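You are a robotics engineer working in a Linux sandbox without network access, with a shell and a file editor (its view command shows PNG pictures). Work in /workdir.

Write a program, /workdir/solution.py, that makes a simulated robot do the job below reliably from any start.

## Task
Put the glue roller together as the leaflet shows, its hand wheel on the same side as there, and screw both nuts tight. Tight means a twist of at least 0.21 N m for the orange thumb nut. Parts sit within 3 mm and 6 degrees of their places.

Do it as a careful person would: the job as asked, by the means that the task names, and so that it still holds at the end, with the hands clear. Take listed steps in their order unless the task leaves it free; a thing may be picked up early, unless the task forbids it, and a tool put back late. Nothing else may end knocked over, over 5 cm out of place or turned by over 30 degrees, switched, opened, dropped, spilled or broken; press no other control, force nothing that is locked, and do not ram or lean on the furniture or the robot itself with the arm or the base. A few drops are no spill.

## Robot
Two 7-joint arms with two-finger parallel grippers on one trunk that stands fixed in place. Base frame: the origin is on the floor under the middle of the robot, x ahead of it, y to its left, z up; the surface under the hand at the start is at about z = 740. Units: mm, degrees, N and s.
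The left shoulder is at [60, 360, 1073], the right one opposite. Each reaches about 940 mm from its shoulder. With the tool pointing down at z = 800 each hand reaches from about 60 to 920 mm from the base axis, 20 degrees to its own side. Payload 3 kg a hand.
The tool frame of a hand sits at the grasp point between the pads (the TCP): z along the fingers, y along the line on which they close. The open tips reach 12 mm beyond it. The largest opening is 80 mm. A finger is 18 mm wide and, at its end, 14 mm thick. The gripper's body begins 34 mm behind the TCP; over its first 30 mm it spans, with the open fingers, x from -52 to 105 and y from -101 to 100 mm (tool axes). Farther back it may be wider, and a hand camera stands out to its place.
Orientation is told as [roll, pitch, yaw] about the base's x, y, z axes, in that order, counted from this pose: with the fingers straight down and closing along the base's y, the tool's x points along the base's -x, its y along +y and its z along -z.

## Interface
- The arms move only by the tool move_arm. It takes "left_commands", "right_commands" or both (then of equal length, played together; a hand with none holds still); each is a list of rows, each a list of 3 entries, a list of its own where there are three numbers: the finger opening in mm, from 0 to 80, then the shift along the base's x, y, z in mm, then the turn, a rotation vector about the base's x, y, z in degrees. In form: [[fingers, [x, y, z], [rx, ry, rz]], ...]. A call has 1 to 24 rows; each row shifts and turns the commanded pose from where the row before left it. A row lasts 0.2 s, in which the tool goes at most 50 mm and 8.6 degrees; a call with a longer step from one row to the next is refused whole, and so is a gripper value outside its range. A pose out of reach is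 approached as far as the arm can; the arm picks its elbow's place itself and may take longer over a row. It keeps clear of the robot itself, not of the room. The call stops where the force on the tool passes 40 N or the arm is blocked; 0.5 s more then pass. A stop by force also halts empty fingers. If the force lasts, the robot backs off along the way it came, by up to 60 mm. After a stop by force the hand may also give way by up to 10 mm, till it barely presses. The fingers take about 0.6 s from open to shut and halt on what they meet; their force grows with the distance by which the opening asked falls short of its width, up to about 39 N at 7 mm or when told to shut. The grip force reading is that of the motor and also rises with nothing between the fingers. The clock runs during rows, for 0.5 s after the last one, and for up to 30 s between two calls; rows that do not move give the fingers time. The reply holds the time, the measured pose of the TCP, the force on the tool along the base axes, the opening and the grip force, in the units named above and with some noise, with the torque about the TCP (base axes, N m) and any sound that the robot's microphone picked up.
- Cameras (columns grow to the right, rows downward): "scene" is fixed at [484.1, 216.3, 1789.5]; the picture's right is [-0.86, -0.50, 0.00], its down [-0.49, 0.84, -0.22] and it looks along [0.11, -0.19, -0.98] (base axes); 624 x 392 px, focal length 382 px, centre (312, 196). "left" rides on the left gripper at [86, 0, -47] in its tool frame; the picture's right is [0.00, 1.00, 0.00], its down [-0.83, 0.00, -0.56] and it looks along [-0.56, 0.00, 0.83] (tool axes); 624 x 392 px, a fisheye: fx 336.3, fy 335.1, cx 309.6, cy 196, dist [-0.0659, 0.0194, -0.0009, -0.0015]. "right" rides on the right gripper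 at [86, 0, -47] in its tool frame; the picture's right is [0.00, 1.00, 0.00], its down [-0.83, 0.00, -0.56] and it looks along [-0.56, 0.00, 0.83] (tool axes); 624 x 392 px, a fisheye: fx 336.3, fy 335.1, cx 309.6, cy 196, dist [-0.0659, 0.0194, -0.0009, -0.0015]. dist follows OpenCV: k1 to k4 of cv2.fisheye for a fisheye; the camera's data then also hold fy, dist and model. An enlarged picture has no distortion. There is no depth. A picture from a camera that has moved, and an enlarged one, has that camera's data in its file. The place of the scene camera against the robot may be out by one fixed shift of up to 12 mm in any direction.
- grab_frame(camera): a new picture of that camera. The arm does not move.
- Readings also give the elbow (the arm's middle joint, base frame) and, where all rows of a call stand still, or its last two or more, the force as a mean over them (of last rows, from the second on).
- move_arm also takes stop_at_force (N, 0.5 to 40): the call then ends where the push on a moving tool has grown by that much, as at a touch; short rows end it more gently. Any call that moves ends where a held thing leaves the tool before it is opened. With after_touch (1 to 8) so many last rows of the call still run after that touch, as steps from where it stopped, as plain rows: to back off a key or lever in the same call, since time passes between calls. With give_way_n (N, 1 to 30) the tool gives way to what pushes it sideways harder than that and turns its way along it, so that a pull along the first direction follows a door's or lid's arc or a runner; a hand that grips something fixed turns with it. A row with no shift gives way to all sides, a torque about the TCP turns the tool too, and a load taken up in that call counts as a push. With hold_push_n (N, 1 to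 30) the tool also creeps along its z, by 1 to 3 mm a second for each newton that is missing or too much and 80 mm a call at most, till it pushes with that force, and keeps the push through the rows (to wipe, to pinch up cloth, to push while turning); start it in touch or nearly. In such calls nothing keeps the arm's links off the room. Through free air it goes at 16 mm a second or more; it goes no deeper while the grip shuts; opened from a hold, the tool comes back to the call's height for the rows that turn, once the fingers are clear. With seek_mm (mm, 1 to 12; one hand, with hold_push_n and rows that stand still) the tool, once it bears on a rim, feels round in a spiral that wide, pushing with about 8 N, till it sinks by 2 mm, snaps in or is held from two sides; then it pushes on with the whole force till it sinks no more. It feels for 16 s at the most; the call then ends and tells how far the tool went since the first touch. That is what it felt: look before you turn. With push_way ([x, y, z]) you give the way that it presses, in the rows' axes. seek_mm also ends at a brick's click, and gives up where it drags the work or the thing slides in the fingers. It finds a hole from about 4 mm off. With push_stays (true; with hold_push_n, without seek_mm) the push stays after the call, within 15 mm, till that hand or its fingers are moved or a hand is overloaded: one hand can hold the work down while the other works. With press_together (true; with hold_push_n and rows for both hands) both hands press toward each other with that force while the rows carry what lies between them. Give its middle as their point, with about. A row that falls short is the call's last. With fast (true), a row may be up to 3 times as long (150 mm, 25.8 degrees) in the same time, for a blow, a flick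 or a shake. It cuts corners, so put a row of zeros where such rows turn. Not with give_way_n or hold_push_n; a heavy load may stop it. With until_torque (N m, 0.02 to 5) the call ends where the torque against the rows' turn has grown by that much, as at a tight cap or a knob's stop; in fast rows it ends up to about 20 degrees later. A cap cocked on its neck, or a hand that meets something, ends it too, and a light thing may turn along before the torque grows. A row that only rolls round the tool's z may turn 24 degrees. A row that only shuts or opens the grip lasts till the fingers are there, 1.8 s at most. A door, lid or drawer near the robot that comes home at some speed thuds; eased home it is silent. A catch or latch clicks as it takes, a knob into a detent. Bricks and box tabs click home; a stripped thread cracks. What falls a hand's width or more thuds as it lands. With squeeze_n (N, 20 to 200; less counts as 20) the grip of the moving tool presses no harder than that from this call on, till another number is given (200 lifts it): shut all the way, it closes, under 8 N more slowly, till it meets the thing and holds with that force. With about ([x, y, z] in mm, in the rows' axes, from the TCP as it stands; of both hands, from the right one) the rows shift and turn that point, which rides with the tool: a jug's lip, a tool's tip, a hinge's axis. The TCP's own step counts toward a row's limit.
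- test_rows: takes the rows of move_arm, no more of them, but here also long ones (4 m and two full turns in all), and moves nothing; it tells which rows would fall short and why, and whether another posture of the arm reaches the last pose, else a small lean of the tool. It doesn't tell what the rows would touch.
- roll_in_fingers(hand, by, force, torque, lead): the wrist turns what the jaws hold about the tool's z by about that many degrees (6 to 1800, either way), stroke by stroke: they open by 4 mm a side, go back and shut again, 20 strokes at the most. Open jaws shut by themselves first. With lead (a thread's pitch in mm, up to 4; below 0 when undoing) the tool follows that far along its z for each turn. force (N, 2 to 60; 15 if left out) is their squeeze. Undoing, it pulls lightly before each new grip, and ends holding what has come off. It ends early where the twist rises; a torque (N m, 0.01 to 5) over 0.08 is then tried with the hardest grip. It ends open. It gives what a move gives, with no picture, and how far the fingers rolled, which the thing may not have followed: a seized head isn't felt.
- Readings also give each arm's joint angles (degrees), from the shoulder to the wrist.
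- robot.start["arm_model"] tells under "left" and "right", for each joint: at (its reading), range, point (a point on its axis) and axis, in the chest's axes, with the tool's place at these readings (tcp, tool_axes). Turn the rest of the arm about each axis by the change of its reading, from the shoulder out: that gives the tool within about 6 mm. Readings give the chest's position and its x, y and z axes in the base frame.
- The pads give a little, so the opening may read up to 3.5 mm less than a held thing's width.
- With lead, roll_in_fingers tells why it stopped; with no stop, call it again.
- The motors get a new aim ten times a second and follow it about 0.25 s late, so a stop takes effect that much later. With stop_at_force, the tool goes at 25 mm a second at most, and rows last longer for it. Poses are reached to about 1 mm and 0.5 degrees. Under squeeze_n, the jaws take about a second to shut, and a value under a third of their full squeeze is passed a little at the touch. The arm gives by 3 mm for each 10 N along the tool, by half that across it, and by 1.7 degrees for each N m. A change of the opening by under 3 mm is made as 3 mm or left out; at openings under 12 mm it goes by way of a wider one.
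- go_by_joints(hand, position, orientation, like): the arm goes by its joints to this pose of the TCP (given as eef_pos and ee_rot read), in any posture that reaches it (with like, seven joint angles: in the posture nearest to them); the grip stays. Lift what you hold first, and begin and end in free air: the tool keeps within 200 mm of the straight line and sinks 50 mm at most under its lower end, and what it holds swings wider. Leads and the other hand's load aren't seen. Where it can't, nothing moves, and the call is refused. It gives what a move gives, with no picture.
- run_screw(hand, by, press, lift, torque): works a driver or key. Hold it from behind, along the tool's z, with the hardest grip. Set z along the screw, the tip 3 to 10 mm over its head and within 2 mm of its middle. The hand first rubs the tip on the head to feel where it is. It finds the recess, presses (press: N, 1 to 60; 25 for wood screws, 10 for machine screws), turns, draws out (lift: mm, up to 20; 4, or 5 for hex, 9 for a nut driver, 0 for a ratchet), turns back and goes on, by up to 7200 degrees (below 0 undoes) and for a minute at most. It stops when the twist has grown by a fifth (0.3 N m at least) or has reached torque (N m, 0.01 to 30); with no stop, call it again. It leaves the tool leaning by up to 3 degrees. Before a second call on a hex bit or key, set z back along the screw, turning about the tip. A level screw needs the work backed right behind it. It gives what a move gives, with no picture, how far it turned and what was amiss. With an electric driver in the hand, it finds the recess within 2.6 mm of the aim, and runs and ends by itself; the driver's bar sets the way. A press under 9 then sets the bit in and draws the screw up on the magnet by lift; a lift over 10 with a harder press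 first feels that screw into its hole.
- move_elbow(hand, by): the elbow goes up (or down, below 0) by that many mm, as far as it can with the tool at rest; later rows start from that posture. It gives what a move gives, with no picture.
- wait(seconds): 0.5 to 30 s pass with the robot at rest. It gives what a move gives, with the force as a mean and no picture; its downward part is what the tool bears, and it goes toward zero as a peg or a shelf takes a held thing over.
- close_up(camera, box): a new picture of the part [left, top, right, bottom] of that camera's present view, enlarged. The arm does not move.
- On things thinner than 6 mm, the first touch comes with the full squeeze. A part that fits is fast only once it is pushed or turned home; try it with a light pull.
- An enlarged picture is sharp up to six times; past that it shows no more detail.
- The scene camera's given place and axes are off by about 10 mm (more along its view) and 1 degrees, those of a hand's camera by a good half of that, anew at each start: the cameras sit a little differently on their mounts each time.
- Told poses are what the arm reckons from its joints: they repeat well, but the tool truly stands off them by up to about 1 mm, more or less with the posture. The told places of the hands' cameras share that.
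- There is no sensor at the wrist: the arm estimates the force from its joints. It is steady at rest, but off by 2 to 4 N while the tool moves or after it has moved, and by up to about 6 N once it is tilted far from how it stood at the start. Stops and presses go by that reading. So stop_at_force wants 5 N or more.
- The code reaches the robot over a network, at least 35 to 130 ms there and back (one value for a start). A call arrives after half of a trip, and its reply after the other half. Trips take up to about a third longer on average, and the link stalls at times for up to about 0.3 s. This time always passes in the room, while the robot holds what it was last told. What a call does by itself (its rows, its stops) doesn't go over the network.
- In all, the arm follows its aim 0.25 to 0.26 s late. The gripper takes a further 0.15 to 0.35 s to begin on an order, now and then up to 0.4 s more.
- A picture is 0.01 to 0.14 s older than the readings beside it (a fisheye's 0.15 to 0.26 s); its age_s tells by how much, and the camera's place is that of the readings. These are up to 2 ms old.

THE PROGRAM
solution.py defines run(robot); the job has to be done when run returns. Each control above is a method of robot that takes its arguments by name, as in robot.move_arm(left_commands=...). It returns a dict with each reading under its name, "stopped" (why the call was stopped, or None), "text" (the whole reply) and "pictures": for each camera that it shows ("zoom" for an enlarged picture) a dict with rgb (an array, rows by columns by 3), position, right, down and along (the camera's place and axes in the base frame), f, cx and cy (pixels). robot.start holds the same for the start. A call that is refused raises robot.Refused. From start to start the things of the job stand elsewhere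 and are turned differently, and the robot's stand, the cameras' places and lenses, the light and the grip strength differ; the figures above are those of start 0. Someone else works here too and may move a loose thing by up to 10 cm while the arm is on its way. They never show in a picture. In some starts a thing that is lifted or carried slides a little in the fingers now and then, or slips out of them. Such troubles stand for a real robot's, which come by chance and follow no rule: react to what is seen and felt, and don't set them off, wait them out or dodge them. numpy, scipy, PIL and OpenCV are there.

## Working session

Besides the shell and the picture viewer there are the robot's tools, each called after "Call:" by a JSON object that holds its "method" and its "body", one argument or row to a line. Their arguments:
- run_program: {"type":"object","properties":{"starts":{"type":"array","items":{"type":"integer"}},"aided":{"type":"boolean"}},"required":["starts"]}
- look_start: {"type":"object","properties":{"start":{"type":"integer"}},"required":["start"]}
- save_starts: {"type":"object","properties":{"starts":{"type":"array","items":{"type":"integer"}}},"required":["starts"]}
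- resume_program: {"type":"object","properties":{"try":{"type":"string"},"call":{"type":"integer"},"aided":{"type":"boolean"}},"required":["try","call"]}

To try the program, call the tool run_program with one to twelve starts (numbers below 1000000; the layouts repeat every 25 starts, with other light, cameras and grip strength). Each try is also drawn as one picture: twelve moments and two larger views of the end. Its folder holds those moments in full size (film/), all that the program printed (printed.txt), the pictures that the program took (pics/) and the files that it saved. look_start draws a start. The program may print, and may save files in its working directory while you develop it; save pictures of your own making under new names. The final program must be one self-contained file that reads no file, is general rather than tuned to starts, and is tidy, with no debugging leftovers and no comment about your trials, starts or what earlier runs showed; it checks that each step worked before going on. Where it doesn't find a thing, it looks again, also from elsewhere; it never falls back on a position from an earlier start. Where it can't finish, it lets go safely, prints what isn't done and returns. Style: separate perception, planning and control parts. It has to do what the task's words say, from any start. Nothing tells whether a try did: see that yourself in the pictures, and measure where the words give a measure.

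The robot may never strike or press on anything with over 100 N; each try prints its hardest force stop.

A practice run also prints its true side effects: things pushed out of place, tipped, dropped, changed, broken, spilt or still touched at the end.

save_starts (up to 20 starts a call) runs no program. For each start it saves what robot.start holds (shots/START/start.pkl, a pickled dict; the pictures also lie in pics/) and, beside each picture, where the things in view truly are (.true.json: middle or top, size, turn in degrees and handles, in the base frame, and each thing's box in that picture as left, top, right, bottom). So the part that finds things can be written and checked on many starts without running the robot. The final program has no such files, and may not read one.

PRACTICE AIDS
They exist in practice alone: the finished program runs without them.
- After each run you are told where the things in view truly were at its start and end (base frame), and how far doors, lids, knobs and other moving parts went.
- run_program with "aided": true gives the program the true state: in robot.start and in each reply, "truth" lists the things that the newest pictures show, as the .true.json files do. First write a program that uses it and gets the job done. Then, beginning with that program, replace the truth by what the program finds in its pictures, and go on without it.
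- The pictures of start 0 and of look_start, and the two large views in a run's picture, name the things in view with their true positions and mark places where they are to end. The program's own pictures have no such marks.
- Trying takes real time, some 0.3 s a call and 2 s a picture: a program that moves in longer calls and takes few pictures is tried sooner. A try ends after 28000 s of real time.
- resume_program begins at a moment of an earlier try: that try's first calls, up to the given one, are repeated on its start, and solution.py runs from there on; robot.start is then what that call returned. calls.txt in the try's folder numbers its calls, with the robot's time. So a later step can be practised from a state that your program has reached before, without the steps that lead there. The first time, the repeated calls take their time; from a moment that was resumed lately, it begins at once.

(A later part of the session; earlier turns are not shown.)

```bash
cd /workdir && cat src/20_perception.py
```

```text
# ======================================================================================
# Perception: colour patches say where to look, fitted edges say what lies there and how
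# ======================================================================================
PICTURE_SIZE = np.array([624, 392])
HOUSING = 35.0
# Each colour is a polygon over log(red / green) and log(green / blue).
COLOURS = {"orange": [(0.40, 0.30), (0.46, 0.62), (0.8, 1.6), (1.6, 1.6), (0.9, 0.42)],
           "gold": [(0.08, 0.60), (0.42, 0.64), (0.8, 1.6), (0.8, 3), (0.0, 3)],
           "blue": [(-0.08, -0.22), (-0.22, -0.1), (-1.2, -0.3), (-1.2, -1.5), (-0.08, -1.5)],
           "green": [(-0.22, 0.27), (-0.2, 1.2), (-1.5, 1.2), (-1.2, 0.36)],
           "red": [(0.27, -0.2), (0.30, 0.13), (0.6, 0.30), (1.4, 0.5), (1.4, -0.2)],
           "grey": [(-0.12, -0.25), (-0.07, 0.02), (0.0, 0.15), (0.06, 0.16), (0.10, 0.08), (0.08, -0.25)],
           "white": [(-0.04, -0.02), (-0.04, 0.15), (0.04, 0.26), (0.13, 0.24), (0.17, 0.16), (0.13, -0.02)]}
# Where the light is so bright that red nears its limit, the warm colours look paler.
GLARE = 215
PALE_COLOURS = {"orange": [(0.34, 0.28), (0.34, 0.60), (0.40, 0.9), (0.9, 1.6), (0.9, 0.28)],
                "gold": [(-0.1, 0.3), (0.03, 0.36), (0.1, 0.47), (0.33, 0.6), (0.39, 0.9), (0.4, 1.6), (-0.1, 1.6)]}
FRAME_RED = np.array([0.49, 0.13])
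ON_TABLE = np.array([20, 20, 0.4, 0.12, 0.12, 10])
LOOSE = np.array([10, 10, 10, 20, 20, 20])
NEARLY = np.array([3, 3, 3, 3, 3, 3])
POOR_SCORE, GOOD_SCORE, FAIR_SCORE, SURE_SCORE = 0.36, 0.45, 0.55, 0.65
PICTURE_SLACK = np.array([0.4, 0.4, 0.4, 0.05, 0.05, 0.05])


def certainty(spread):
    """Inverse variances for spreads in mm and degrees."""
    return np.diag(np.r_[spread[:3], np.radians(spread[3:])] ** -2.0)


def as_step(transform):
    return np.r_[transform[:3, 3], np.radians(rotation_vector(transform))]


def told_pose(shot):
    axes = np.array([shot["right"], shot["down"], shot["along"]]).T
    return pose(shot["position"], Rotation.from_matrix(axes).as_matrix())


class Camera:
    """A hand camera: its lens, its told place on the hand, the correction found for that, and its colour cast."""

    def __init__(self, shot, tool):
        self.focal = np.array([shot["f"], shot.get("fy", shot["f"])])
        self.middle = np.array([shot["cx"], shot["cy"]])
        self.distortion = shot.get("dist")
        self.correction, self.cast = np.eye(4), np.zeros(2)
        self.certainty = certainty(np.array([5, 5, 8, 0.7, 0.7, 0.7]))
        self.mount, self.readings = inverse(tool) @ told_pose(shot), 1

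    def note(self, shot, tool):
        self.readings += 1
        self.mount = blend(self.mount, inverse(tool) @ told_pose(shot), 1 / self.readings)

    def pixels(self, points):
        """Where points, given in the camera's frame, fall in its whole picture."""
        off_axis = np.arctan2(np.linalg.norm(points[..., :2], axis=-1), points[..., 2])[..., None]
        if self.distortion is None:
            spread = np.tan(np.minimum(off_axis, 1.4))
        else:
            powers = np.minimum(off_axis, 1.3) ** (2 * np.arange(1, 5))
            spread = off_axis * (1 + powers @ np.asarray(self.distortion)[:, None])
        return self.middle + self.focal * spread * unit(points[..., :2])


class Picture:
    """An enlarged picture, free of distortion, with the hand as it stood in it."""

    def __init__(self, shot, camera, hand):
        self.rgb, self.focal, self.middle = shot["rgb"], shot["f"], np.array([shot["cx"], shot["cy"]])
        self.told, self.camera, self.hand = told_pose(shot), camera, hand
        self.tool = self.told @ inverse(camera.mount)

    @property
    def pose(self):
        return self.told @ self.camera.correction

    @property
    def eye(self):
        return self.pose[:3, 3]

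    def project(self, points):
        seen = apply(inverse(self.pose), points)
        return self.focal * seen[..., :2] / np.maximum(seen[..., 2:], 1) + self.middle

    def apparent_move(self, points, a, b):
        """How far across the sight these points of a thing move at most, between two of its poses."""
        before, after = apply(a, points), apply(b, points)
        return float(np.linalg.norm(np.cross(after - before, unit(before - self.eye)), axis=1).max())

    def rays(self, pixels):
        flat = (np.asarray(pixels, float) - self.middle) / self.focal
        return np.concatenate([flat, np.ones_like(flat[..., :1])], -1) @ self.pose[:3, :3].T

    def on_level(self, pixels, height):
        rays = self.rays(pixels)
        return self.eye + rays * (height - self.eye[2]) / np.minimum(rays[..., 2:], -0.05)

    def shows(self, points, blockers=()):
        """Whether the points lie in the picture and clear of the hand and the blockers."""
        pixels = self.project(points)
        clear = ((pixels > 3) & (pixels < np.array(self.rgb.shape[1::-1]) - 4)).all(1)
        for solids, place in [(self.hand, self.tool)] + [(thing.solids, thing.pose) for thing in blockers]:
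            back, index = inverse(place), np.flatnonzero(clear)
            if len(index):
                eye, local = apply(back, self.eye), apply(back, points[index])
                beyond_housing = HOUSING * (solids is self.hand) * unit(local.mean(0) - eye)
                clear[index] = ~solids.hides(local, eye + beyond_housing)
        return clear

    @lru_cache(maxsize=10)
    def gradients(self, level):
        image = 100 * np.log(self.rgb.astype(np.float32) + 30)
        for _ in range(level):
            image = cv2.pyrDown(image)
        image = cv2.GaussianBlur(image, (0, 0), 0.6 if level else 1.0)
        return [cv2.Sobel(image, -1, *way, scale=1 / 8) for way in ((1, 0), (0, 1))]

    def match(self, pixels, normals, reach):
        """For each pixel: how far along its normal the likeliest edge lies, and how good that is."""
        level = int(np.clip(np.ceil(np.log2(reach / 3.5)), 0, 3))
        scale = 2 ** level
        steps = np.arange(-int(2.5 * reach / scale) - 2, int(2.5 * reach / scale) + 3)
        probes = (pixels[:, None] / scale + steps[:, None] * normals[:, None]).astype(np.float32)
        dx, dy = (cv2.remap(image, probes, None, cv2.INTER_LINEAR) for image in self.gradients(level))
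        nx, ny = normals.astype(np.float32).T[..., None, None]
        across, along = (np.sqrt(np.einsum("ijk,ijk->ij", part, part))
                         for part in (dx * nx + dy * ny, dy * nx - dx * ny))
        inner = across[:, 1:-1]
        strength = np.maximum(inner - 1.5 * along[:, 1:-1], 0)
        strength *= (inner >= across[:, :-2]) & (inner > across[:, 2:])
        quality = strength ** 2 / (strength ** 2 + 9) * (0.72 + 0.1 * np.log1p(strength))
        quality *= np.exp(-0.5 * (steps[1:-1] * scale / reach) ** 2)
        rows, best = np.arange(len(pixels)), quality.argmax(1)
        before, peak, after = (across[rows, best + k] for k in range(3))
        between = np.clip(0.5 * (after - before) / np.maximum(2 * peak - before - after, 1e-6), -0.5, 0.5)
        return (steps[best + 1] + between) * scale, quality[rows, best]

    @cached_property
    def edges(self):
        """Both ends of a short stroke through each edge pixel."""
        dx, dy = self.gradients(1)
        rows, columns = np.nonzero(cv2.Canny((16 * dx).astype(np.int16), (16 * dy).astype(np.int16),
                                             28, 52, L2gradient=True))
        dx, dy = dx[rows, columns], dy[rows, columns]
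        strongest = np.arange(len(rows)), (dx ** 2 + dy ** 2).argmax(1)
        pixels = 2.0 * np.c_[columns, rows]
        return pixels, pixels + unit(np.c_[-dy[strongest], dx[strongest]])

    def chroma(self):
        image = np.log(cv2.GaussianBlur(self.rgb.astype(np.float32), (0, 0), 1.3) + 8)
        return image[..., :2] - image[..., 1:]

    @cached_property
    def colours(self):
        """A mask for each colour, and one for glare."""
        cells = np.clip((self.chroma() - self.camera.cast + 2) * 100, 0, 499).astype(int)

        def within(corners):
            chart = cv2.fillPoly(np.zeros((500, 500), np.uint8), [np.int32((np.array(corners) + 2) * 100)], 1)
            return chart[cells[..., 1], cells[..., 0]]

        glare = np.uint8(self.rgb[..., 0] > GLARE)
        return {"glare": glare} | {name: np.where(glare, within(PALE_COLOURS.get(name, corners)), within(corners))
                                   for name, corners in COLOURS.items()}

    def tint(self, points, colour):
        """1 where the picture has that colour at a point, else 0."""
        pixels = self.project(points).astype(np.float32).reshape(-1, points.shape[-2], 2)
        return cv2.remap(self.colours[colour], pixels, None, cv2.INTER_NEAREST).reshape(points.shape[:-1])


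@dataclass(eq=False)
class Patch:
    """A stretch of one colour: where it lies and how many square mm it covers."""
    colour: str
    centre: np.ndarray
    area: float
    radius: float
    pictures: list = field(default_factory=list)


def colour_patches(picture, colours, known=(), height=TABLE_TOP + 18):
    """Patches of these colours that neither the hand nor a known thing accounts for."""
    free = np.ones(picture.rgb.shape[:2], np.uint8)
    for solids, place in [(picture.hand, picture.tool)] + [(thing.solids, thing.pose) for thing in known]:
        for body in solids.bodies:
            corners = apply(place, body)
            is_floor = np.ptp(body[:, 0]) > 150 and np.ptp(body[:, 2]) < 12
            if not is_floor and apply(inverse(picture.pose), corners)[:, 2].min() > 15:
                outline = cv2.convexHull(picture.project(corners).astype(np.int32))
                cv2.fillConvexPoly(free, outline, 0)
    free = cv2.erode(free, np.ones((9, 9), np.uint8))
    patches = []
    for colour in colours:
        mask = cv2.morphologyEx(picture.colours[colour] * free, cv2.MORPH_OPEN, np.ones((4, 4), np.uint8))
        mask = cv2.morphologyEx(mask, cv2.MORPH_CLOSE, np.ones((9, 9), np.uint8))
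        count, labels, boxes, middles = cv2.connectedComponentsWithStats(mask)
        for label in range(1, count):
            centre = picture.on_level(middles[label], height)
            scale = apply(inverse(picture.pose), centre)[2] / picture.focal
            area = boxes[label, cv2.CC_STAT_AREA] * scale ** 2
            if area > (35 if colour == "orange" else 120):
                pixels = np.argwhere(labels == label)[::5, ::-1]
                radius = np.linalg.norm(pixels - middles[label], axis=1).max() * scale
                patches.append(Patch(colour, centre, area, radius))
    return patches


@dataclass(eq=False)
class Match:
    """A fitted pose: how well its edges agree, their length and share in view, and how much had the colour."""
    pose: np.ndarray
    score: float
    length: float
    seen: float
    tint: float

    @property
    def evidence(self):
        return (self.score - 0.3) * self.length


def edge_pulls(picture, points, tangents, reach):
    """For edge points in the camera's frame: the way to each one's edge, its distance, weight and quality."""
    depth = np.maximum(points[:, 2:], 10)
    flat = points[:, :2] / depth
    normals = unit(tangents[:, :2] - flat * tangents[:, 2:])[:, ::-1] * (-1, 1)
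    scale = picture.focal / depth[:, 0]
    reach = max(1.5, reach * np.median(scale))
    offsets, quality = picture.match(picture.focal * flat + picture.middle, normals, reach)
    weights = quality / (1 + (1.5 * offsets / reach) ** 2) / (0.3 ** 2 + scale ** -2)
    return np.c_[normals, -(normals * flat).sum(1)], offsets / scale, weights, quality


def fit(kind, start, pictures, spread, reach, blockers=(), calibrate=False):
    """Move a shape from `start` till its edges lie on those of the pictures.

    spread tells how far it may be off (mm and degrees, in its own axes), reach how far edges are sought.
    With calibrate, the camera's place on the hand is corrected as well. From a single picture,
    the pose is the one that this picture shows, whatever the error of the camera's told place."""
    shape, camera = kind.shape, pictures[0].camera
    state = np.zeros((2 + len(pictures), 6))
    priors = [certainty(spread), camera.certainty if calibrate else 1e12 * np.eye(6)]
    for picture in pictures:
        doubt = np.linalg.inv(certainty(PICTURE_SLACK)) + (not calibrate) * np.linalg.inv(picture.camera.certainty)
        priors.append(np.linalg.inv(doubt))
    reaches = np.repeat(np.geomspace(reach, 0.2, 2 + int(2 * np.log(reach / 0.2))), 2)
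    place, views = start, []
    for round_number, reach in enumerate(reaches):
        if round_number in (0, len(reaches) // 2):
            views = [_showing(shape, place, picture, blockers) for picture in pictures]
        normal, target = block_diag(*priors), -block_diag(*priors) @ state.ravel()
        scores = np.zeros(2)
        for k, (picture, (index, points, exactness, _)) in enumerate(zip(pictures, views)):
            if len(index) < 10:
                continue
            view = inverse(picture.pose @ nudge(state[1]) @ nudge(state[2 + k])) @ place
            seen = apply(view, points)
            ways, misses, weights, quality = edge_pulls(picture, seen, shape.tangents[index] @ view[:3, :3].T, reach)
            own = ways @ view[:3, :3]
            rates = np.zeros((len(index), len(state), 6))
            rates[:, 0] = np.c_[own, np.cross(points, own)]
            rates[:, 1] = rates[:, 2 + k] = -np.c_[ways, np.cross(seen, ways)]
            rates = rates.reshape(len(index), -1)
            weights = weights * exactness * shape.weights[index]
            normal += rates.T @ (rates * weights[:, None])
            target += rates.T @ (weights * misses)
            scores += quality @ shape.weights[index], shape.weights[index].sum()
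        steps = np.linalg.solve(normal, target).reshape(-1, 6)
        place = place @ nudge(steps[0])
        state += steps
        state[0] = as_step(inverse(start) @ place)
    if len(pictures) == 1:
        place = pictures[0].pose @ inverse(pictures[0].pose @ nudge(state[2])) @ place
    match = Match(place, scores[0] / max(scores[1], 1) + kind.faint, scores[1],
                  np.mean([view[3] for view in views]), tint_share(kind, place, pictures, blockers))
    if calibrate and match.score > GOOD_SCORE:
        camera.correction = camera.correction @ nudge(state[1])
        camera.certainty = np.linalg.inv(np.linalg.inv(normal)[6:12, 6:12])
    return match


def best_fit(kind, starts, pictures, spread, blockers, reaches=(0.8, 3.0)):
    """The best of the fits from several starts, each with a narrow and a wide search for edges."""
    matches = [fit(kind, start, pictures, spread, reach, blockers) for start in starts for reach in reaches]
    longest = max(match.length for match in matches)
    return max(matches, key=lambda match: match.score * min(match.length / max(longest, 1) + 0.3, 1))


def _showing(shape, place, picture, blockers):
    eye = apply(inverse(place), picture.eye)
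    facing = shape.facing(eye)
    index = facing[picture.shows(apply(place, shape.points[facing]), blockers)]
    return (index, *shape.seen_at(index, eye), shape.weights[index].sum() / max(shape.weights[facing].sum(), 1))


def tint_share(kind, place, pictures, blockers=()):
    """How much of a thing has its colour, leaving out where glare may have washed that out."""
    points, coloured, counted = apply(place, kind.shape.inner), 0, 0
    for picture in pictures if kind.colour else ():
        tints, shown = picture.tint(points, kind.colour) > 0, picture.shows(points, blockers)
        coloured += (tints & shown).sum()
        counted += (shown & (tints | (picture.tint(points, "glare") == 0))).sum()
    return coloured / max(counted, 8)


@lru_cache(maxsize=None)
def ways_to_lie(kind):
    """Poses that cover all the ways in which a thing may lie, its lowest point at height 0."""
    shape = kind.shape
    if kind.stands:
        yaws = range(-134, -45, 4) if kind is LEAFLET else range(0, 360 // len(kind.twins), 6)
        return np.array([turn(EZ, yaw) @ shift(*-shape.centre[:2]) for yaw in yaws])
    if kind.rolls:
        leans, yaw_step = [turn(EY, angle) for angle in range(-24, 25, 6)], 6
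    else:
        large = shape.radius > 45
        ups = np.vstack([np.eye(3), -np.eye(3), sphere_points(160 if large else 120)])
        twins = np.array(kind.twins)[:, :3, :3]
        ups = [up for up in ups if (twins @ up @ (0.1, 0.2, 1)).max() < up @ (0.1, 0.2, 1) + 0.03]
        leans, yaw_step = [align(up, EZ) for up in ups], 10 if large else 15
    poses = np.array([turn(EZ, yaw) @ lean @ pose(-shape.centre) for lean in leans for yaw in range(0, 360, yaw_step)])
    poses[:, 2, 3] -= (poses[:, 2, :3] @ shape.solids.corners.T + poses[:, 2, 3:]).min(1)
    return poses


def _outlines(shape, poses, picture):
    """Points and tangents, in the shape's frame, of the edges that each pose shows."""
    sights = picture.eye - poses[:, :3, :3] @ shape.centre - poses[:, :3, 3]
    index = np.array([shape.outline(sight @ place[:3, :3]) for sight, place in zip(sights, poses)])
    return shape.points[index], shape.tangents[index]


def _placed(poses, points):
    return points @ poses[:, :3, :3].transpose(0, 2, 1) + poses[:, None, :3, 3]


def scan(kind, poses, pictures, cell, half):
    """Slide each pose over a grid on the table; give the best place and its merit for each."""
    shape, width, bins = kind.shape, 2 * half + 1, 8
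    height = min(np.mean(poses[:, 2, :3] @ shape.centre + poses[:, 2, 3]), TABLE_TOP + 70)
    merits = np.zeros((len(poses), width, width), np.float32)
    for picture in pictures:
        eye = picture.eye

        def cast(points):
            share = (height - eye[2]) / np.minimum(points[..., 2:] - eye[2], -60)
            return (eye + (points - eye) * share)[..., :2] / cell

        points, tangents = _outlines(shape, poses, picture)
        spots, inner = cast(_placed(poses, points)), cast(_placed(poses, shape.inner))
        ways = cast(_placed(poses, points + tangents)) - spots
        everywhere = np.concatenate([spots, inner], 1).reshape(-1, 2)
        corner = np.floor(everywhere.min(0)) - half
        size = (np.ceil(everywhere.max(0)) + half + 1 - corner).astype(int)

        here, ahead = (picture.on_level(pixels, height)[:, :2] / cell for pixels in picture.edges)
        slopes = np.arctan2(*(ahead - here).T) * bins / np.pi
        here = np.round(2 * (here - corner)).astype(int)
        inside = ((here >= 0) & (here < 2 * size)).all(1)
        maps = np.zeros((bins + 1, *size), np.float32)
        for k in range(bins):
            far = np.ones(2 * size, np.uint8)
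            far[tuple(here[inside & (np.abs(wrap(slopes - k, bins)) < 0.95)].T)] = 0
            maps[k] = np.exp(-cv2.distanceTransform(far, cv2.DIST_L2, 3)[::2, ::2].clip(0, 20) ** 2 / 7)
        maps[:bins] += 0.5 - 0.5 * maps[:bins].mean(0)
        if kind.colour:
            grid = (np.moveaxis(np.indices(size), 0, -1) + corner) * cell
            maps[bins] = picture.tint(np.dstack([grid, np.full(size, height)]), kind.colour)
        windows = sliding_window_view((maps * 160).astype(np.uint8), (width, width), axis=(1, 2))

        channels = np.round(np.arctan2(ways[..., 0], ways[..., 1]) * bins / np.pi).astype(int) % bins
        channels = np.c_[channels, np.full(inner.shape[:2], bins)]
        cells = np.round(np.concatenate([spots, inner], 1) - corner).astype(int) - half
        for first in range(0, len(poses), 50):
            part = slice(first, first + 50)
            merits[part] += windows[channels[part], cells[part, :, 0], cells[part, :, 1]].sum(1, dtype=np.uint16)
    merits = merits.reshape(len(poses), -1)
    moved = poses.copy()
    moved[:, :2, 3] += (np.c_[np.divmod(merits.argmax(1), width)] - half) * cell
    return moved, merits.max(1)


def settle(kind, poses, pictures, reach):
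    """Pull many poses onto the pictures' edges at once; give the better ones, best first."""
    shape = kind.shape
    damping = certainty(ON_TABLE / 4 if kind.stands else LOOSE / 8) + 1e9 * np.diag([0, 0, 0, kind.rolls, 0, 0])
    if kind.stands:
        damping += 1e9 * np.diag([0, 0, 1, 1, 1, 0])
    for share in (1.3, 0.9, 0.6, 0.4):
        outlines = [_outlines(shape, poses, picture) for picture in pictures]
        for _ in range(3):
            normal, target, merits = np.tile(damping, (len(poses), 1, 1)), 0, 0
            for picture, (points, tangents) in zip(pictures, outlines):
                views = inverse(picture.pose) @ poses
                ways, misses, weights, quality = (part.reshape(*points.shape[:2], -1) for part in edge_pulls(
                    picture, _placed(views, points).reshape(-1, 3),
                    (tangents @ views[:, :3, :3].transpose(0, 2, 1)).reshape(-1, 3), reach * share))
                own = ways @ views[:, :3, :3]
                rates = np.concatenate([own, np.cross(points, own)], -1)
                weighted = (rates * weights).transpose(0, 2, 1)
                normal, target = normal + weighted @ rates, target + weighted @ misses
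                merits = merits + quality.mean((1, 2))
            poses = poses @ nudge(np.linalg.solve(normal, target)[..., 0])
        sunken = (poses[:, 2, :3] @ shape.solids.corners.T + poses[:, 2, 3:]).min(1) < TABLE_TOP - 6
        poses = poses[np.argsort(sunken - merits)[:max(12, len(poses) * 2 // 3)]]
    return poses


def same_pose(kind, a, b, distance, angle):
    """Whether two poses of a thing agree, its symmetry allowed for."""
    if np.linalg.norm(apply(a, kind.shape.centre) - apply(b, kind.shape.centre)) > distance:
        return False
    if kind.rolls:
        return min(angle_between(a[:3, 0], (b @ twin)[:3, 0]) for twin in kind.twins) < angle
    if kind is NUT:
        return angle_between(a[:3, 2], b[:3, 2]) < angle
    return min(difference(a, b @ twin)[1] for twin in kind.twins) < angle


def slid_over(kind, place, seat, eye):
    """One picture tells a small part's distance only roughly: slide it along the sight toward the seat's plumb line."""
    centre, doubt = apply(place, kind.shape.centre), 70 / kind.shape.radius
    sight, off = unit(centre - eye), centre - apply(seat, kind.shape.centre)
    return pose(sight * np.clip(-off[:2] @ sight[:2] / (sight[:2] @ sight[:2] + 0.03), -doubt, doubt)) @ place


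def fit_at_seat(step, seat, pictures, blockers):
    """The best fit of a part at its seat or on the way down to it."""
    heights, spins = (0, 3, 6, *range(10, int(step.entry), 5)), (0, 10, 20) if step.kind is NUT else (0,)
    starts = [shift(z=height) @ seat @ turn(EZ, spin) for height in heights for spin in spins]
    return best_fit(step.kind, starts, pictures, NEARLY, blockers, (1.5,))


def sits_at(kind, place, seat):
    """Whether a part is at its seat, with no corner riding high on something; for a nut, anywhere on its stud."""
    if kind is NUT:
        x, y, height = apply(inverse(seat), place[:3, 3])
        return np.hypot(x, y) < 2.5 and height < 9 and angle_between(place[:3, 2], EZ) < 8
    corners = kind.shape.solids.corners
    return same_pose(kind, place, seat, 2.7, 6) and (apply(place, corners) - apply(seat, corners))[:, 2].max() < 2.6


def upright(kind, place):
    """Of the poses that look the same, the one whose z points up the most."""
    if kind.rolls:
        return place @ turn(EX, np.degrees(np.arctan2(-place[2, 1], place[2, 2])))
    return max((place @ twin for twin in kind.twins), key=lambda option: round(option[2, 2], 3))


def search(kind, seeds, pictures, span, levels=(0.0,), blockers=(), possible=lambda place: True):
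    """The possible pose of a thing that suits the pictures best, within `span` of one of the seeds."""
    cell = 6.0 if kind.stands else 3.0 if kind.shape.radius > 45 else 2.0
    starts = np.concatenate([shift(*seed[:2], TABLE_TOP + level) @ ways_to_lie(kind)
                             for seed in seeds for level in levels])
    batches = len(starts) // 1000 + 1
    scans = [scan(kind, starts[k::batches], pictures, cell, int(span / cell)) for k in range(batches)]
    poses, merits = map(np.concatenate, zip(*scans))
    finalists = []
    for place in settle(kind, poses[np.argsort(-merits)[:90]], pictures, cell):
        if len(finalists) < 4 and not any(same_pose(kind, place, other, cell, 8) for other in finalists):
            finalists.append(place)
    matches = [fit(kind, place, pictures, ON_TABLE if kind.stands else LOOSE, cell / 2, blockers)
               for place in finalists]
    best = max(matches, key=lambda match: match.evidence * (1 + possible(match.pose)))
    best.pose = upright(kind, best.pose)
    return best


def on_table(place):
    return shift(*place[:2, 3], TABLE_TOP) @ turn(EZ, heading(place))


def colour_cast(pictures, frame, blockers):
    """By how much the light and the camera tint things, judged by the frame's red base."""
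    points, samples = apply(frame.pose, [(*spot, 10) for spot in grid((-90, -80), (90, 45), 9)]), []
    for picture in pictures:
        columns, rows = picture.project(points[picture.shows(points, [frame, *blockers])]).astype(int).T
        samples.append(picture.chroma()[rows, columns])
    return (np.median(np.vstack(samples), 0) - FRAME_RED) * (0.7, 1.0)


def calibrate(pictures, sightings, blockers):
    """Correct a camera's place on its hand from pictures of the frame, and the pose that each one shows."""
    camera, start = pictures[0].camera, on_table(sightings[0])
    marks = np.array([(x, y, z) for x in SIDES for y, z in ((0, POST_TOP), (-80, 0), (50, 0))])
    seen = [apply(inverse(picture.pose) @ place, marks) for picture, place in zip(pictures, sightings)]
    stiffness = np.linalg.cholesky(camera.certainty).T

    def frame_at(values):
        return start @ shift(*values[6:8]) @ turn(EZ, values[8])

    def misses(values):
        gaps = [apply(picture.pose @ nudge(values[:6]), points) - apply(frame_at(values), marks)
                for picture, points in zip(pictures, seen)]
        return np.r_[np.ravel(gaps), stiffness @ values[:6]]

    values = least_squares(misses, np.zeros(9), loss="soft_l1", x_scale=[1] * 3 + [0.005] * 3 + [1] * 3).x
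    before = camera.correction
    camera.correction = before @ nudge(values[:6])
    match = fit(FRAME, frame_at(values), pictures, ON_TABLE, 1.5, blockers, calibrate=True)
    if match.score <= GOOD_SCORE:
        camera.correction = before
    return match
```

```bash
cd /workdir && cat src/30_planning.py src/34_drag.py
```

```text
# ======================================================================================
# Planning: reach, free room, routes and viewpoints
# ======================================================================================
DOWN = turn(EY, 180)
CEILING = TABLE_TOP + 155
TRAVEL_ROOM = 12.0


@dataclass(eq=False)
class Postures:
    """For each tool pose: its cost (inf if out of reach), the wrist's turn, and balls round the forearm."""
    cost: np.ndarray
    twist: np.ndarray
    bearing: np.ndarray
    balls: np.ndarray


class Kinematics:
    """An arm with its elbow up, measured from the robot's model of it."""

    def __init__(self, model, chest):
        points, axes = apply(chest, model["point"]), np.array(model["axis"]) @ chest[:3, :3].T
        tool = chest @ pose(model["tcp"], np.array(model["tool_axes"]).T)
        self.shoulder, elbow, wrist = points[0], points[3], points[4]
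        self.upper, self.fore = np.linalg.norm(elbow - self.shoulder), np.linalg.norm(wrist - elbow)
        self.droop = np.arccos(abs(unit(wrist - elbow) @ axes[4]))
        x, y, z = -apply(inverse(tool), wrist)
        self.back, self.aside = z, np.hypot(x, y)
        turns = np.sign(axes[6] @ tool[:3, 2]) * (np.array(model["range"][6]) - model["at"][6])
        self.mid_twist, self.free_twist = turns.mean() - np.degrees(np.arctan2(y, x)), np.ptp(turns) / 2 - 14

    def postures(self, tools):
        tools = np.asarray(tools)
        along = tools[..., :3, 2]
        hub = tools[..., :3, 3] - self.back * along
        forearm = unit(unit(hub - self.shoulder) - 0.6 * EZ)
        for _ in range(6):
            outward = unit(forearm - (forearm * along).sum(-1, keepdims=True) * along)
            line = hub - self.aside * outward - self.shoulder
            length = np.linalg.norm(line, axis=-1, keepdims=True)
            inner = (self.fore ** 2 + length ** 2 - self.upper ** 2) / (2 * self.fore * length)
            slope = np.arcsin(line[..., 2:] / length) - np.arccos(np.clip(inner, -1, 1)) - self.droop
            forearm = unit(line * (1, 1, 0)) * np.cos(slope) + EZ * np.sin(slope)
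        sideways = np.cross(along, outward)
        twist = np.degrees(np.arctan2((tools[..., :3, 0] * sideways).sum(-1), (tools[..., :3, 0] * outward).sum(-1)))
        twist = wrap(twist - self.mid_twist)
        stretch = length[..., 0] / (self.upper + self.fore)
        bend = np.degrees(np.arccos(np.clip((forearm * along).sum(-1), -1, 1)))
        forward = (outward * line).sum(-1) > 0
        cost = (np.maximum(stretch - 0.94, 0) / 0.04) ** 2 + (np.maximum(35 - bend, 0) / 15) ** 2 + (
            np.maximum(np.abs(twist) - self.free_twist + 25, 0) / 25) ** 2
        able = (stretch < 0.99) & (stretch > 0.33) & (bend > 14) & forward & (np.abs(twist) < self.free_twist)
        wrist = self.shoulder + line
        balls = [wrist - back * forearm + side * sideways for back in (0, 90, 180) for side in (-75, 0, 75)]
        return Postures(np.where(able, cost, np.inf), twist + self.mid_twist,
                        np.degrees(np.arctan2(line[..., 1], line[..., 0])), np.stack(balls, -2))

    def split(self, tools):
        """Each pose's lean from the vertical, as a rotation vector, and its turn as the wrist is wound."""
        tools, postures = np.asarray(tools), self.postures(tools)
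        axes = np.cross(-EZ, tools[:, :3, 2])
        leans = unit(axes) * np.arctan2(np.linalg.norm(axes, axis=1), -tools[:, 2, 2])[:, None]
        across = Rotation.from_rotvec(-leans).apply(tools[:, :3, 0])
        wound = postures.bearing - postures.twist
        return np.degrees(leans), wound + wrap(np.degrees(np.arctan2(across[:, 1], across[:, 0])) - wound) - 180

    def sweep(self, start, goal):
        """Poses on the straight way, turning the way round that the wrist's range allows."""
        leans, spins = self.split([start, goal])
        count = int(max(np.linalg.norm(goal[:3, 3] - start[:3, 3]) / 25,
                        np.hypot(spins[1] - spins[0], np.linalg.norm(leans[1] - leans[0])) / 7.5)) + 1
        shares = np.arange(1, count + 1) / count
        return [pose(start[:3, 3] + share * (goal[:3, 3] - start[:3, 3]))
                @ turn(leans[0] + share * (leans[1] - leans[0]))
                @ turn(EZ, spins[0] + share * (spins[1] - spins[0])) @ DOWN for share in shares]


class Obstacles:
    """The table and some of the things on it."""
    BALL_RADIUS = 58.0

    def __init__(self, things):
        self.things = list(things)
        self.clouds = [apply(thing.pose, thing.solids.cloud) for thing in self.things]
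        self.boxes = np.array([(cloud.min(0), cloud.max(0)) for cloud in self.clouds]).reshape(-1, 2, 3)

    def _near(self, points, enough):
        gaps = np.maximum(self.boxes[:, 0] - points.max(0), points.min(0) - self.boxes[:, 1]).max(1)
        return [(self.things[k], self.clouds[k]) for k in np.flatnonzero(gaps < enough + 5)]

    def room(self, solids, place, enough):
        """Free distance round these solids, counted up to `enough`."""
        points, back = apply(place, solids.cloud), inverse(place)
        least = min(enough, points[:, 2].min() - TABLE_TOP)
        for thing, cloud in self._near(points, enough):
            reach = least + thing.kind.berth
            if least > -3:
                least = min(solids.clearance(apply(back, cloud), reach),
                            thing.solids.clearance(apply(inverse(thing.pose), points), reach)) - thing.kind.berth
        return least

    @cached_property
    def firm(self):
        """Only the things whose places are known exactly."""
        return Obstacles(thing for thing in self.things if not thing.kind.berth)

    def admit(self, kind, place):
        """Whether a thing could be at that pose without being sunk into something."""
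        return self.firm.room(kind.shape.solids, place, 1) > -3 and self.room(kind.shape.solids, place, 1) > -7

    def bear(self, kind, place):
        """Whether a thing at that pose would rest on something."""
        return self.admit(kind, place) and self.firm.room(kind.shape.solids, place, 5) < 3

    def rested(self, kind, place):
        """A fitted pose put right: level if it nearly is, and just touching what it lies on."""
        axis = np.abs(place[2, :3]).argmax()
        up = place[:3, axis] * np.sign(place[2, axis])
        if angle_between(up, EZ) < 2.5 and not kind.rolls:
            centre = apply(place, kind.shape.centre)
            place = pose(centre) @ align(up, EZ) @ pose(-centre) @ place
        gap = self.firm.room(kind.shape.solids, place, 5)
        return shift(z=-np.clip(gap, -2, 2) * (gap < 3)) @ place

    def way_room(self, kinematics, tools, bodies, enough):
        """Least room along these tool poses for the bodies (solids, pose in the tool); -inf if out of reach."""
        postures = kinematics.postures(tools)
        if not np.isfinite(postures.cost).all() or np.abs(np.diff(postures.twist)).max(initial=0) > 60:
            return -np.inf
        balls, reach = postures.balls.reshape(-1, 3), enough + self.BALL_RADIUS
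        least = min([reach, balls[:, 2].min() - TABLE_TOP - BOARD_THICKNESS] + [
            thing.solids.clearance(apply(inverse(thing.pose), balls), reach)
            for thing, _ in self._near(balls, reach)]) - self.BALL_RADIUS
        for tool, (solids, place) in itertools.product(tools, bodies):
            if least > 0:
                least = self.room(solids, tool @ place, least)
        return least

    def hide(self, points, eye):
        """Which of the points some thing hides from the eye."""
        hidden = np.zeros(len(points), bool)
        for thing, _ in self._near(np.vstack([points, eye]), 0):
            back = inverse(thing.pose)
            hidden |= thing.solids.hides(apply(back, points), apply(back, eye))
        return hidden


def nearest(arms, point):
    return min(arms, key=lambda arm: np.linalg.norm(point[:2] - arm.kinematics.shoulder[:2]))


def lowest(tool, bodies):
    return min(apply(tool @ place, solids.corners)[:, 2].min() for solids, place in bodies)


def raised(tool, bodies):
    """The pose straight above this one from which the bodies pass over everything but the leaflet."""
    return shift(z=max(0.0, CEILING - lowest(tool, bodies))) @ tool


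def plan_route(arm, obstacles, goal):
    """Poses that lead up, across and to the place above the goal from which the tool sinks to it."""
    bodies, kinematics = arm.bodies(), arm.kinematics
    first, last = raised(arm.aim, bodies), raised(goal, bodies)
    rooms = [obstacles.way_room(kinematics, [end], bodies, TRAVEL_ROOM) - 1 for end in (first, last)]
    wanted = max(2, min([TRAVEL_ROOM, *filter(np.isfinite, rooms)]))

    def drawn_back(tool, by, levelled):
        place = tool[:3, 3] + by * unit((kinematics.shoulder - tool[:3, 3]) * (1, 1, 0)) + by / 4 * EZ
        return pose(place, (align(tool[:3, 2], -EZ) @ tool if levelled else tool)[:3, :3])

    for detour in itertools.product((0, 40, 90, 160, 240), (False, True)):
        corners = [first, *(drawn_back(end, *detour) for end in (first, last) if any(detour)), last]
        way = [raised(tool, bodies) for a, b in zip(corners, corners[1:]) for tool in kinematics.sweep(a, b)]
        # The arm may start a little beyond the limits that plans keep to.
        within = np.isfinite(kinematics.postures(way[:5]).cost).argmax()
        if obstacles.way_room(kinematics, way[within:], bodies, TRAVEL_ROOM) >= wanted:
            return [first] + way
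    return None


def in_sight(arm, tool, point, radius, obstacles):
    """Whether the hand's camera, with the tool at this pose, sees round the point."""
    view = tool @ arm.camera.mount @ arm.camera.correction
    points = point + radius * np.array([(0, 0, 0), EX, -EX, EY, -EY])
    pixels = arm.camera.pixels(apply(inverse(view), points))
    back = inverse(tool)
    eye = apply(back, view[:3, 3])
    local = apply(back, points)
    return bool(((pixels > 8) & (pixels < PICTURE_SIZE - 8)).all()
                and not arm.hand.hides(local, eye + HOUSING * unit(local[0] - eye)).any()
                and not obstacles.hide(points, view[:3, 3]).any())


def hidden_share(thing, obstacles, eye):
    shape = thing.kind.shape
    index = shape.outline(apply(inverse(thing.pose), eye) - shape.centre)
    return obstacles.hide(apply(thing.pose, shape.points[index]), eye).mean()


def sameness(point, earlier, eye):
    """How much a look at the point from this eye would repeat the earlier ones."""
    return sum(np.exp(-(angle_between(point - eye, point - other) / 35) ** 2) for other in earlier)


def plan_view(arm, obstacles, blockers, point, radius, distance, drawback):
    """A pose from which the camera sees the point; drawback tells what speaks against a place of the eye."""
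    mount = arm.camera.mount @ arm.camera.correction
    outward = unit((point - arm.kinematics.shoulder) * (1, 1, 0))
    tools, costs = [], []
    for lean, yaw, aim in itertools.product((0, 14, 28, -14), range(0, 360, 20), (4, 16)):
        tool = turn(np.cross(outward, EZ), lean) @ turn(EZ, yaw) @ DOWN
        sight = (tool @ mount @ turn(EX, aim))[:3, 2]
        cost = 6 * drawback(point - distance * sight) + ((angle_between(sight, -EZ) - 30) / 16) ** 2 + abs(lean) / 40
        for stretch in (1.0, 1.25):
            tools.append(pose(point - stretch * distance * sight - (tool @ mount)[:3, 3]) @ tool)
            costs.append(cost + 3 * (stretch - 1))
    tools = np.array(tools)
    spins = arm.kinematics.split(np.concatenate([tools, arm.aim[None]]))[1]
    costs = (np.array(costs) + arm.kinematics.postures(tools).cost + np.abs(spins[:-1] - spins[-1]) / 250
             + np.linalg.norm(tools[:, :3, 3] - arm.aim[:3, 3], axis=1) / 500)
    for k in np.argsort(costs)[:np.isfinite(costs).sum()]:
        tool = tools[k]
        if (lowest(tool, arm.bodies()) > CEILING - 1 and in_sight(arm, tool, point, radius, blockers)
                and obstacles.way_room(arm.kinematics, [tool], arm.bodies(), 25) >= 20
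                and plan_route(arm, obstacles, tool)):
            return tool
    return None


# ======================================================================================
# Planning: sliding the frame to where both hands can work on it from straight above
# ======================================================================================
FRAME_PIVOT, FRAME_GYRATION = np.array([0.0, -15.0]), 100.0
FRAME_RIM = np.array([point for a, b in itertools.pairwise(2 * rectangle(-100, 100, -88, 52))
                      for point in np.linspace(a, b, 20, endpoint=False)][:80])
STUDS = np.array([(x, y) for x in SIDES for y in (-POST_Y, POST_Y)])
PULL_STEP, PULL_STEPS = 10.0, 20


def flat(place):
    return np.array([place[0, 3], place[1, 3], heading(place)])


def unflat(state):
    return shift(*state[:2], TABLE_TOP) @ turn(EZ, state[2])


def spots_of(states, points):
    """Where points of the frame lie for each of its states (x, y, heading)."""
    turned = np.exp(1j * np.radians(states[..., 2:])) * (points[:, 0] + 1j * points[:, 1])
    return states[..., None, :2] + np.stack([turned.real, turned.imag], -1)


def pulled(states, handle, moves):
    """The frame's states after a point of it has made short moves; it swings round that point as friction wants."""
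    at, pivot = np.moveaxis(spots_of(states, np.array([handle, FRAME_PIVOT])), -2, 0)
    lever = at - pivot
    swing = (lever[..., 0] * moves[..., 1] - lever[..., 1] * moves[..., 0]) / (
        FRAME_GYRATION ** 2 + (lever ** 2).sum(-1))
    after = states + np.degrees(swing)[..., None] * EZ
    after[..., :2] += at + moves - spots_of(after, handle[None])[..., 0, :]
    return after


class Dragging:
    """Looks for a few straight pulls that bring the frame within easy reach without touching anything."""

    def __init__(self, frame, others, fine_arm, heavy_arm):
        self.frame, self.arms = frame, (fine_arm, heavy_arm)
        self.others = [thing for thing in others if not thing.step]
        self.all_others = others
        self.relief = Relief(self.others)
        self.margins = self.relief.margins(self.relief.heights == 0)
        self.loose = np.array([thing.centre[:2] for thing in self.others if thing.kind.grips]).reshape(-1, 2)

    def shortfall(self, states):
        """By how much the studs or the middle lie beyond easy reach."""
        spans = [np.linalg.norm(spots_of(states, points) - arm.kinematics.shoulder[:2], axis=-1).max(-1)
                 for arm, points in zip(self.arms, (STUDS, np.zeros((1, 2))))]
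        return np.maximum(np.array(spans) - EASY_REACH, 0).sum(0)

    def awkwardness(self, states):
        gaps = np.linalg.norm(spots_of(states, STUDS)[..., None, :] - self.loose, axis=-1).min(-2)
        return self.shortfall(states) + (np.maximum(135 - gaps, 0) ** 2).sum(-1) / 150

    def margin(self, states):
        return self.margins[self.relief.cells(spots_of(states, FRAME_RIM))].min(-1)

    def pulls(self, states, handle):
        """The states along pulls in every direction from each state, and whether each can be reached."""
        moves = np.array(circle((0, 0), PULL_STEP, 24))
        now, wanted = np.repeat(states[:, None], len(moves), 1), np.minimum(self.margin(states), 10)[:, None]
        tracks, able = [now], [np.ones(now.shape[:2], bool)]
        for count in range(PULL_STEPS):
            now = pulled(now, handle, moves)
            tracks.append(now)
            able.append(able[-1] & (self.margin(now) >= np.minimum(wanted + 0.4 * count, 10 + 0.4 * count)))
        tracks = np.stack(tracks, 2)
        at = spots_of(tracks, handle[None])[..., 0, :]
        reached = [np.logical_and.accumulate(np.linalg.norm(at - arm.kinematics.shoulder[:2], axis=-1) < FULL_REACH, 2)
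                   for arm in self.arms]
        return tracks, np.stack(able, 2) & np.any(reached, 0)

    def first_pulls(self):
        """Pulls (handle, states on the way) that begin the best series of pulls, best first."""
        states, costs, firsts, results = flat(self.frame.pose)[None], np.zeros(1), [None], []
        present = self.awkwardness(states)[0]
        for _ in range(4):
            options = []
            for handle in np.array([(x, 0.0) for x in SIDES]):
                tracks, able = self.pulls(states, handle)
                spent = costs[:, None, None] + 4 + 0.15 * np.arange(PULL_STEPS + 1) + np.zeros(able.shape)
                totals = spent + [self.awkwardness(fan) for fan in tracks]
                options += [(totals[k], spent[k], tracks[k], firsts[k[0]] or (handle, tracks[k[:2]][:k[2] + 1]))
                            for k in map(tuple, np.argwhere(able)) if k[2] > 1 and k[2] % 2 == 0]
            kept = {}
            for option in sorted(options, key=lambda option: option[0]):
                if len(kept) < 150:
                    kept.setdefault(tuple(np.round(option[2] / (20, 20, 10))), option)
            if not kept:
                break
            totals, costs, states, firsts = zip(*kept.values())
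            costs, states = np.array(costs), np.array(states)
            results += [(total, first) for total, first in zip(totals, firsts) if total < present - 6]
        return list({id(first): first for _, first in sorted(results, key=lambda result: result[0])}.values())

    def plan(self):
        """The arm, its grasp and stance, and the frame's poses for the next pull; None if no pull helps."""
        site = lying_site(self.frame, self.all_others)
        for handle, states in self.first_pulls()[:40]:
            poses, options = [unflat(state) for state in states], []
            grasps = [grasp for grasp in grasps_of(FRAME, sliding=True) if grasp.tool[0, 3] * handle[0] > 0]
            for arm in self.arms:
                for grasp, rough in zip(grasps, rough_costs(arm, site, grasps)):
                    stance = best_stance(arm, site, grasp, rough)
                    way = [place @ grasp.tool for place in poses]
                    if stance and Obstacles(self.others).way_room(
                            arm.kinematics, way[::2], [(hand_solids(FULL_OPENING, FULL_OPENING), np.eye(4))], 9) > 8:
                        strain = arm.kinematics.postures(way).cost.max()
                        options.append((grasp.cost + stance.cost + strain, arm, grasp, stance))
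            if options:
                return (*min(options, key=lambda option: option[0])[1:], poses)
        return None
```

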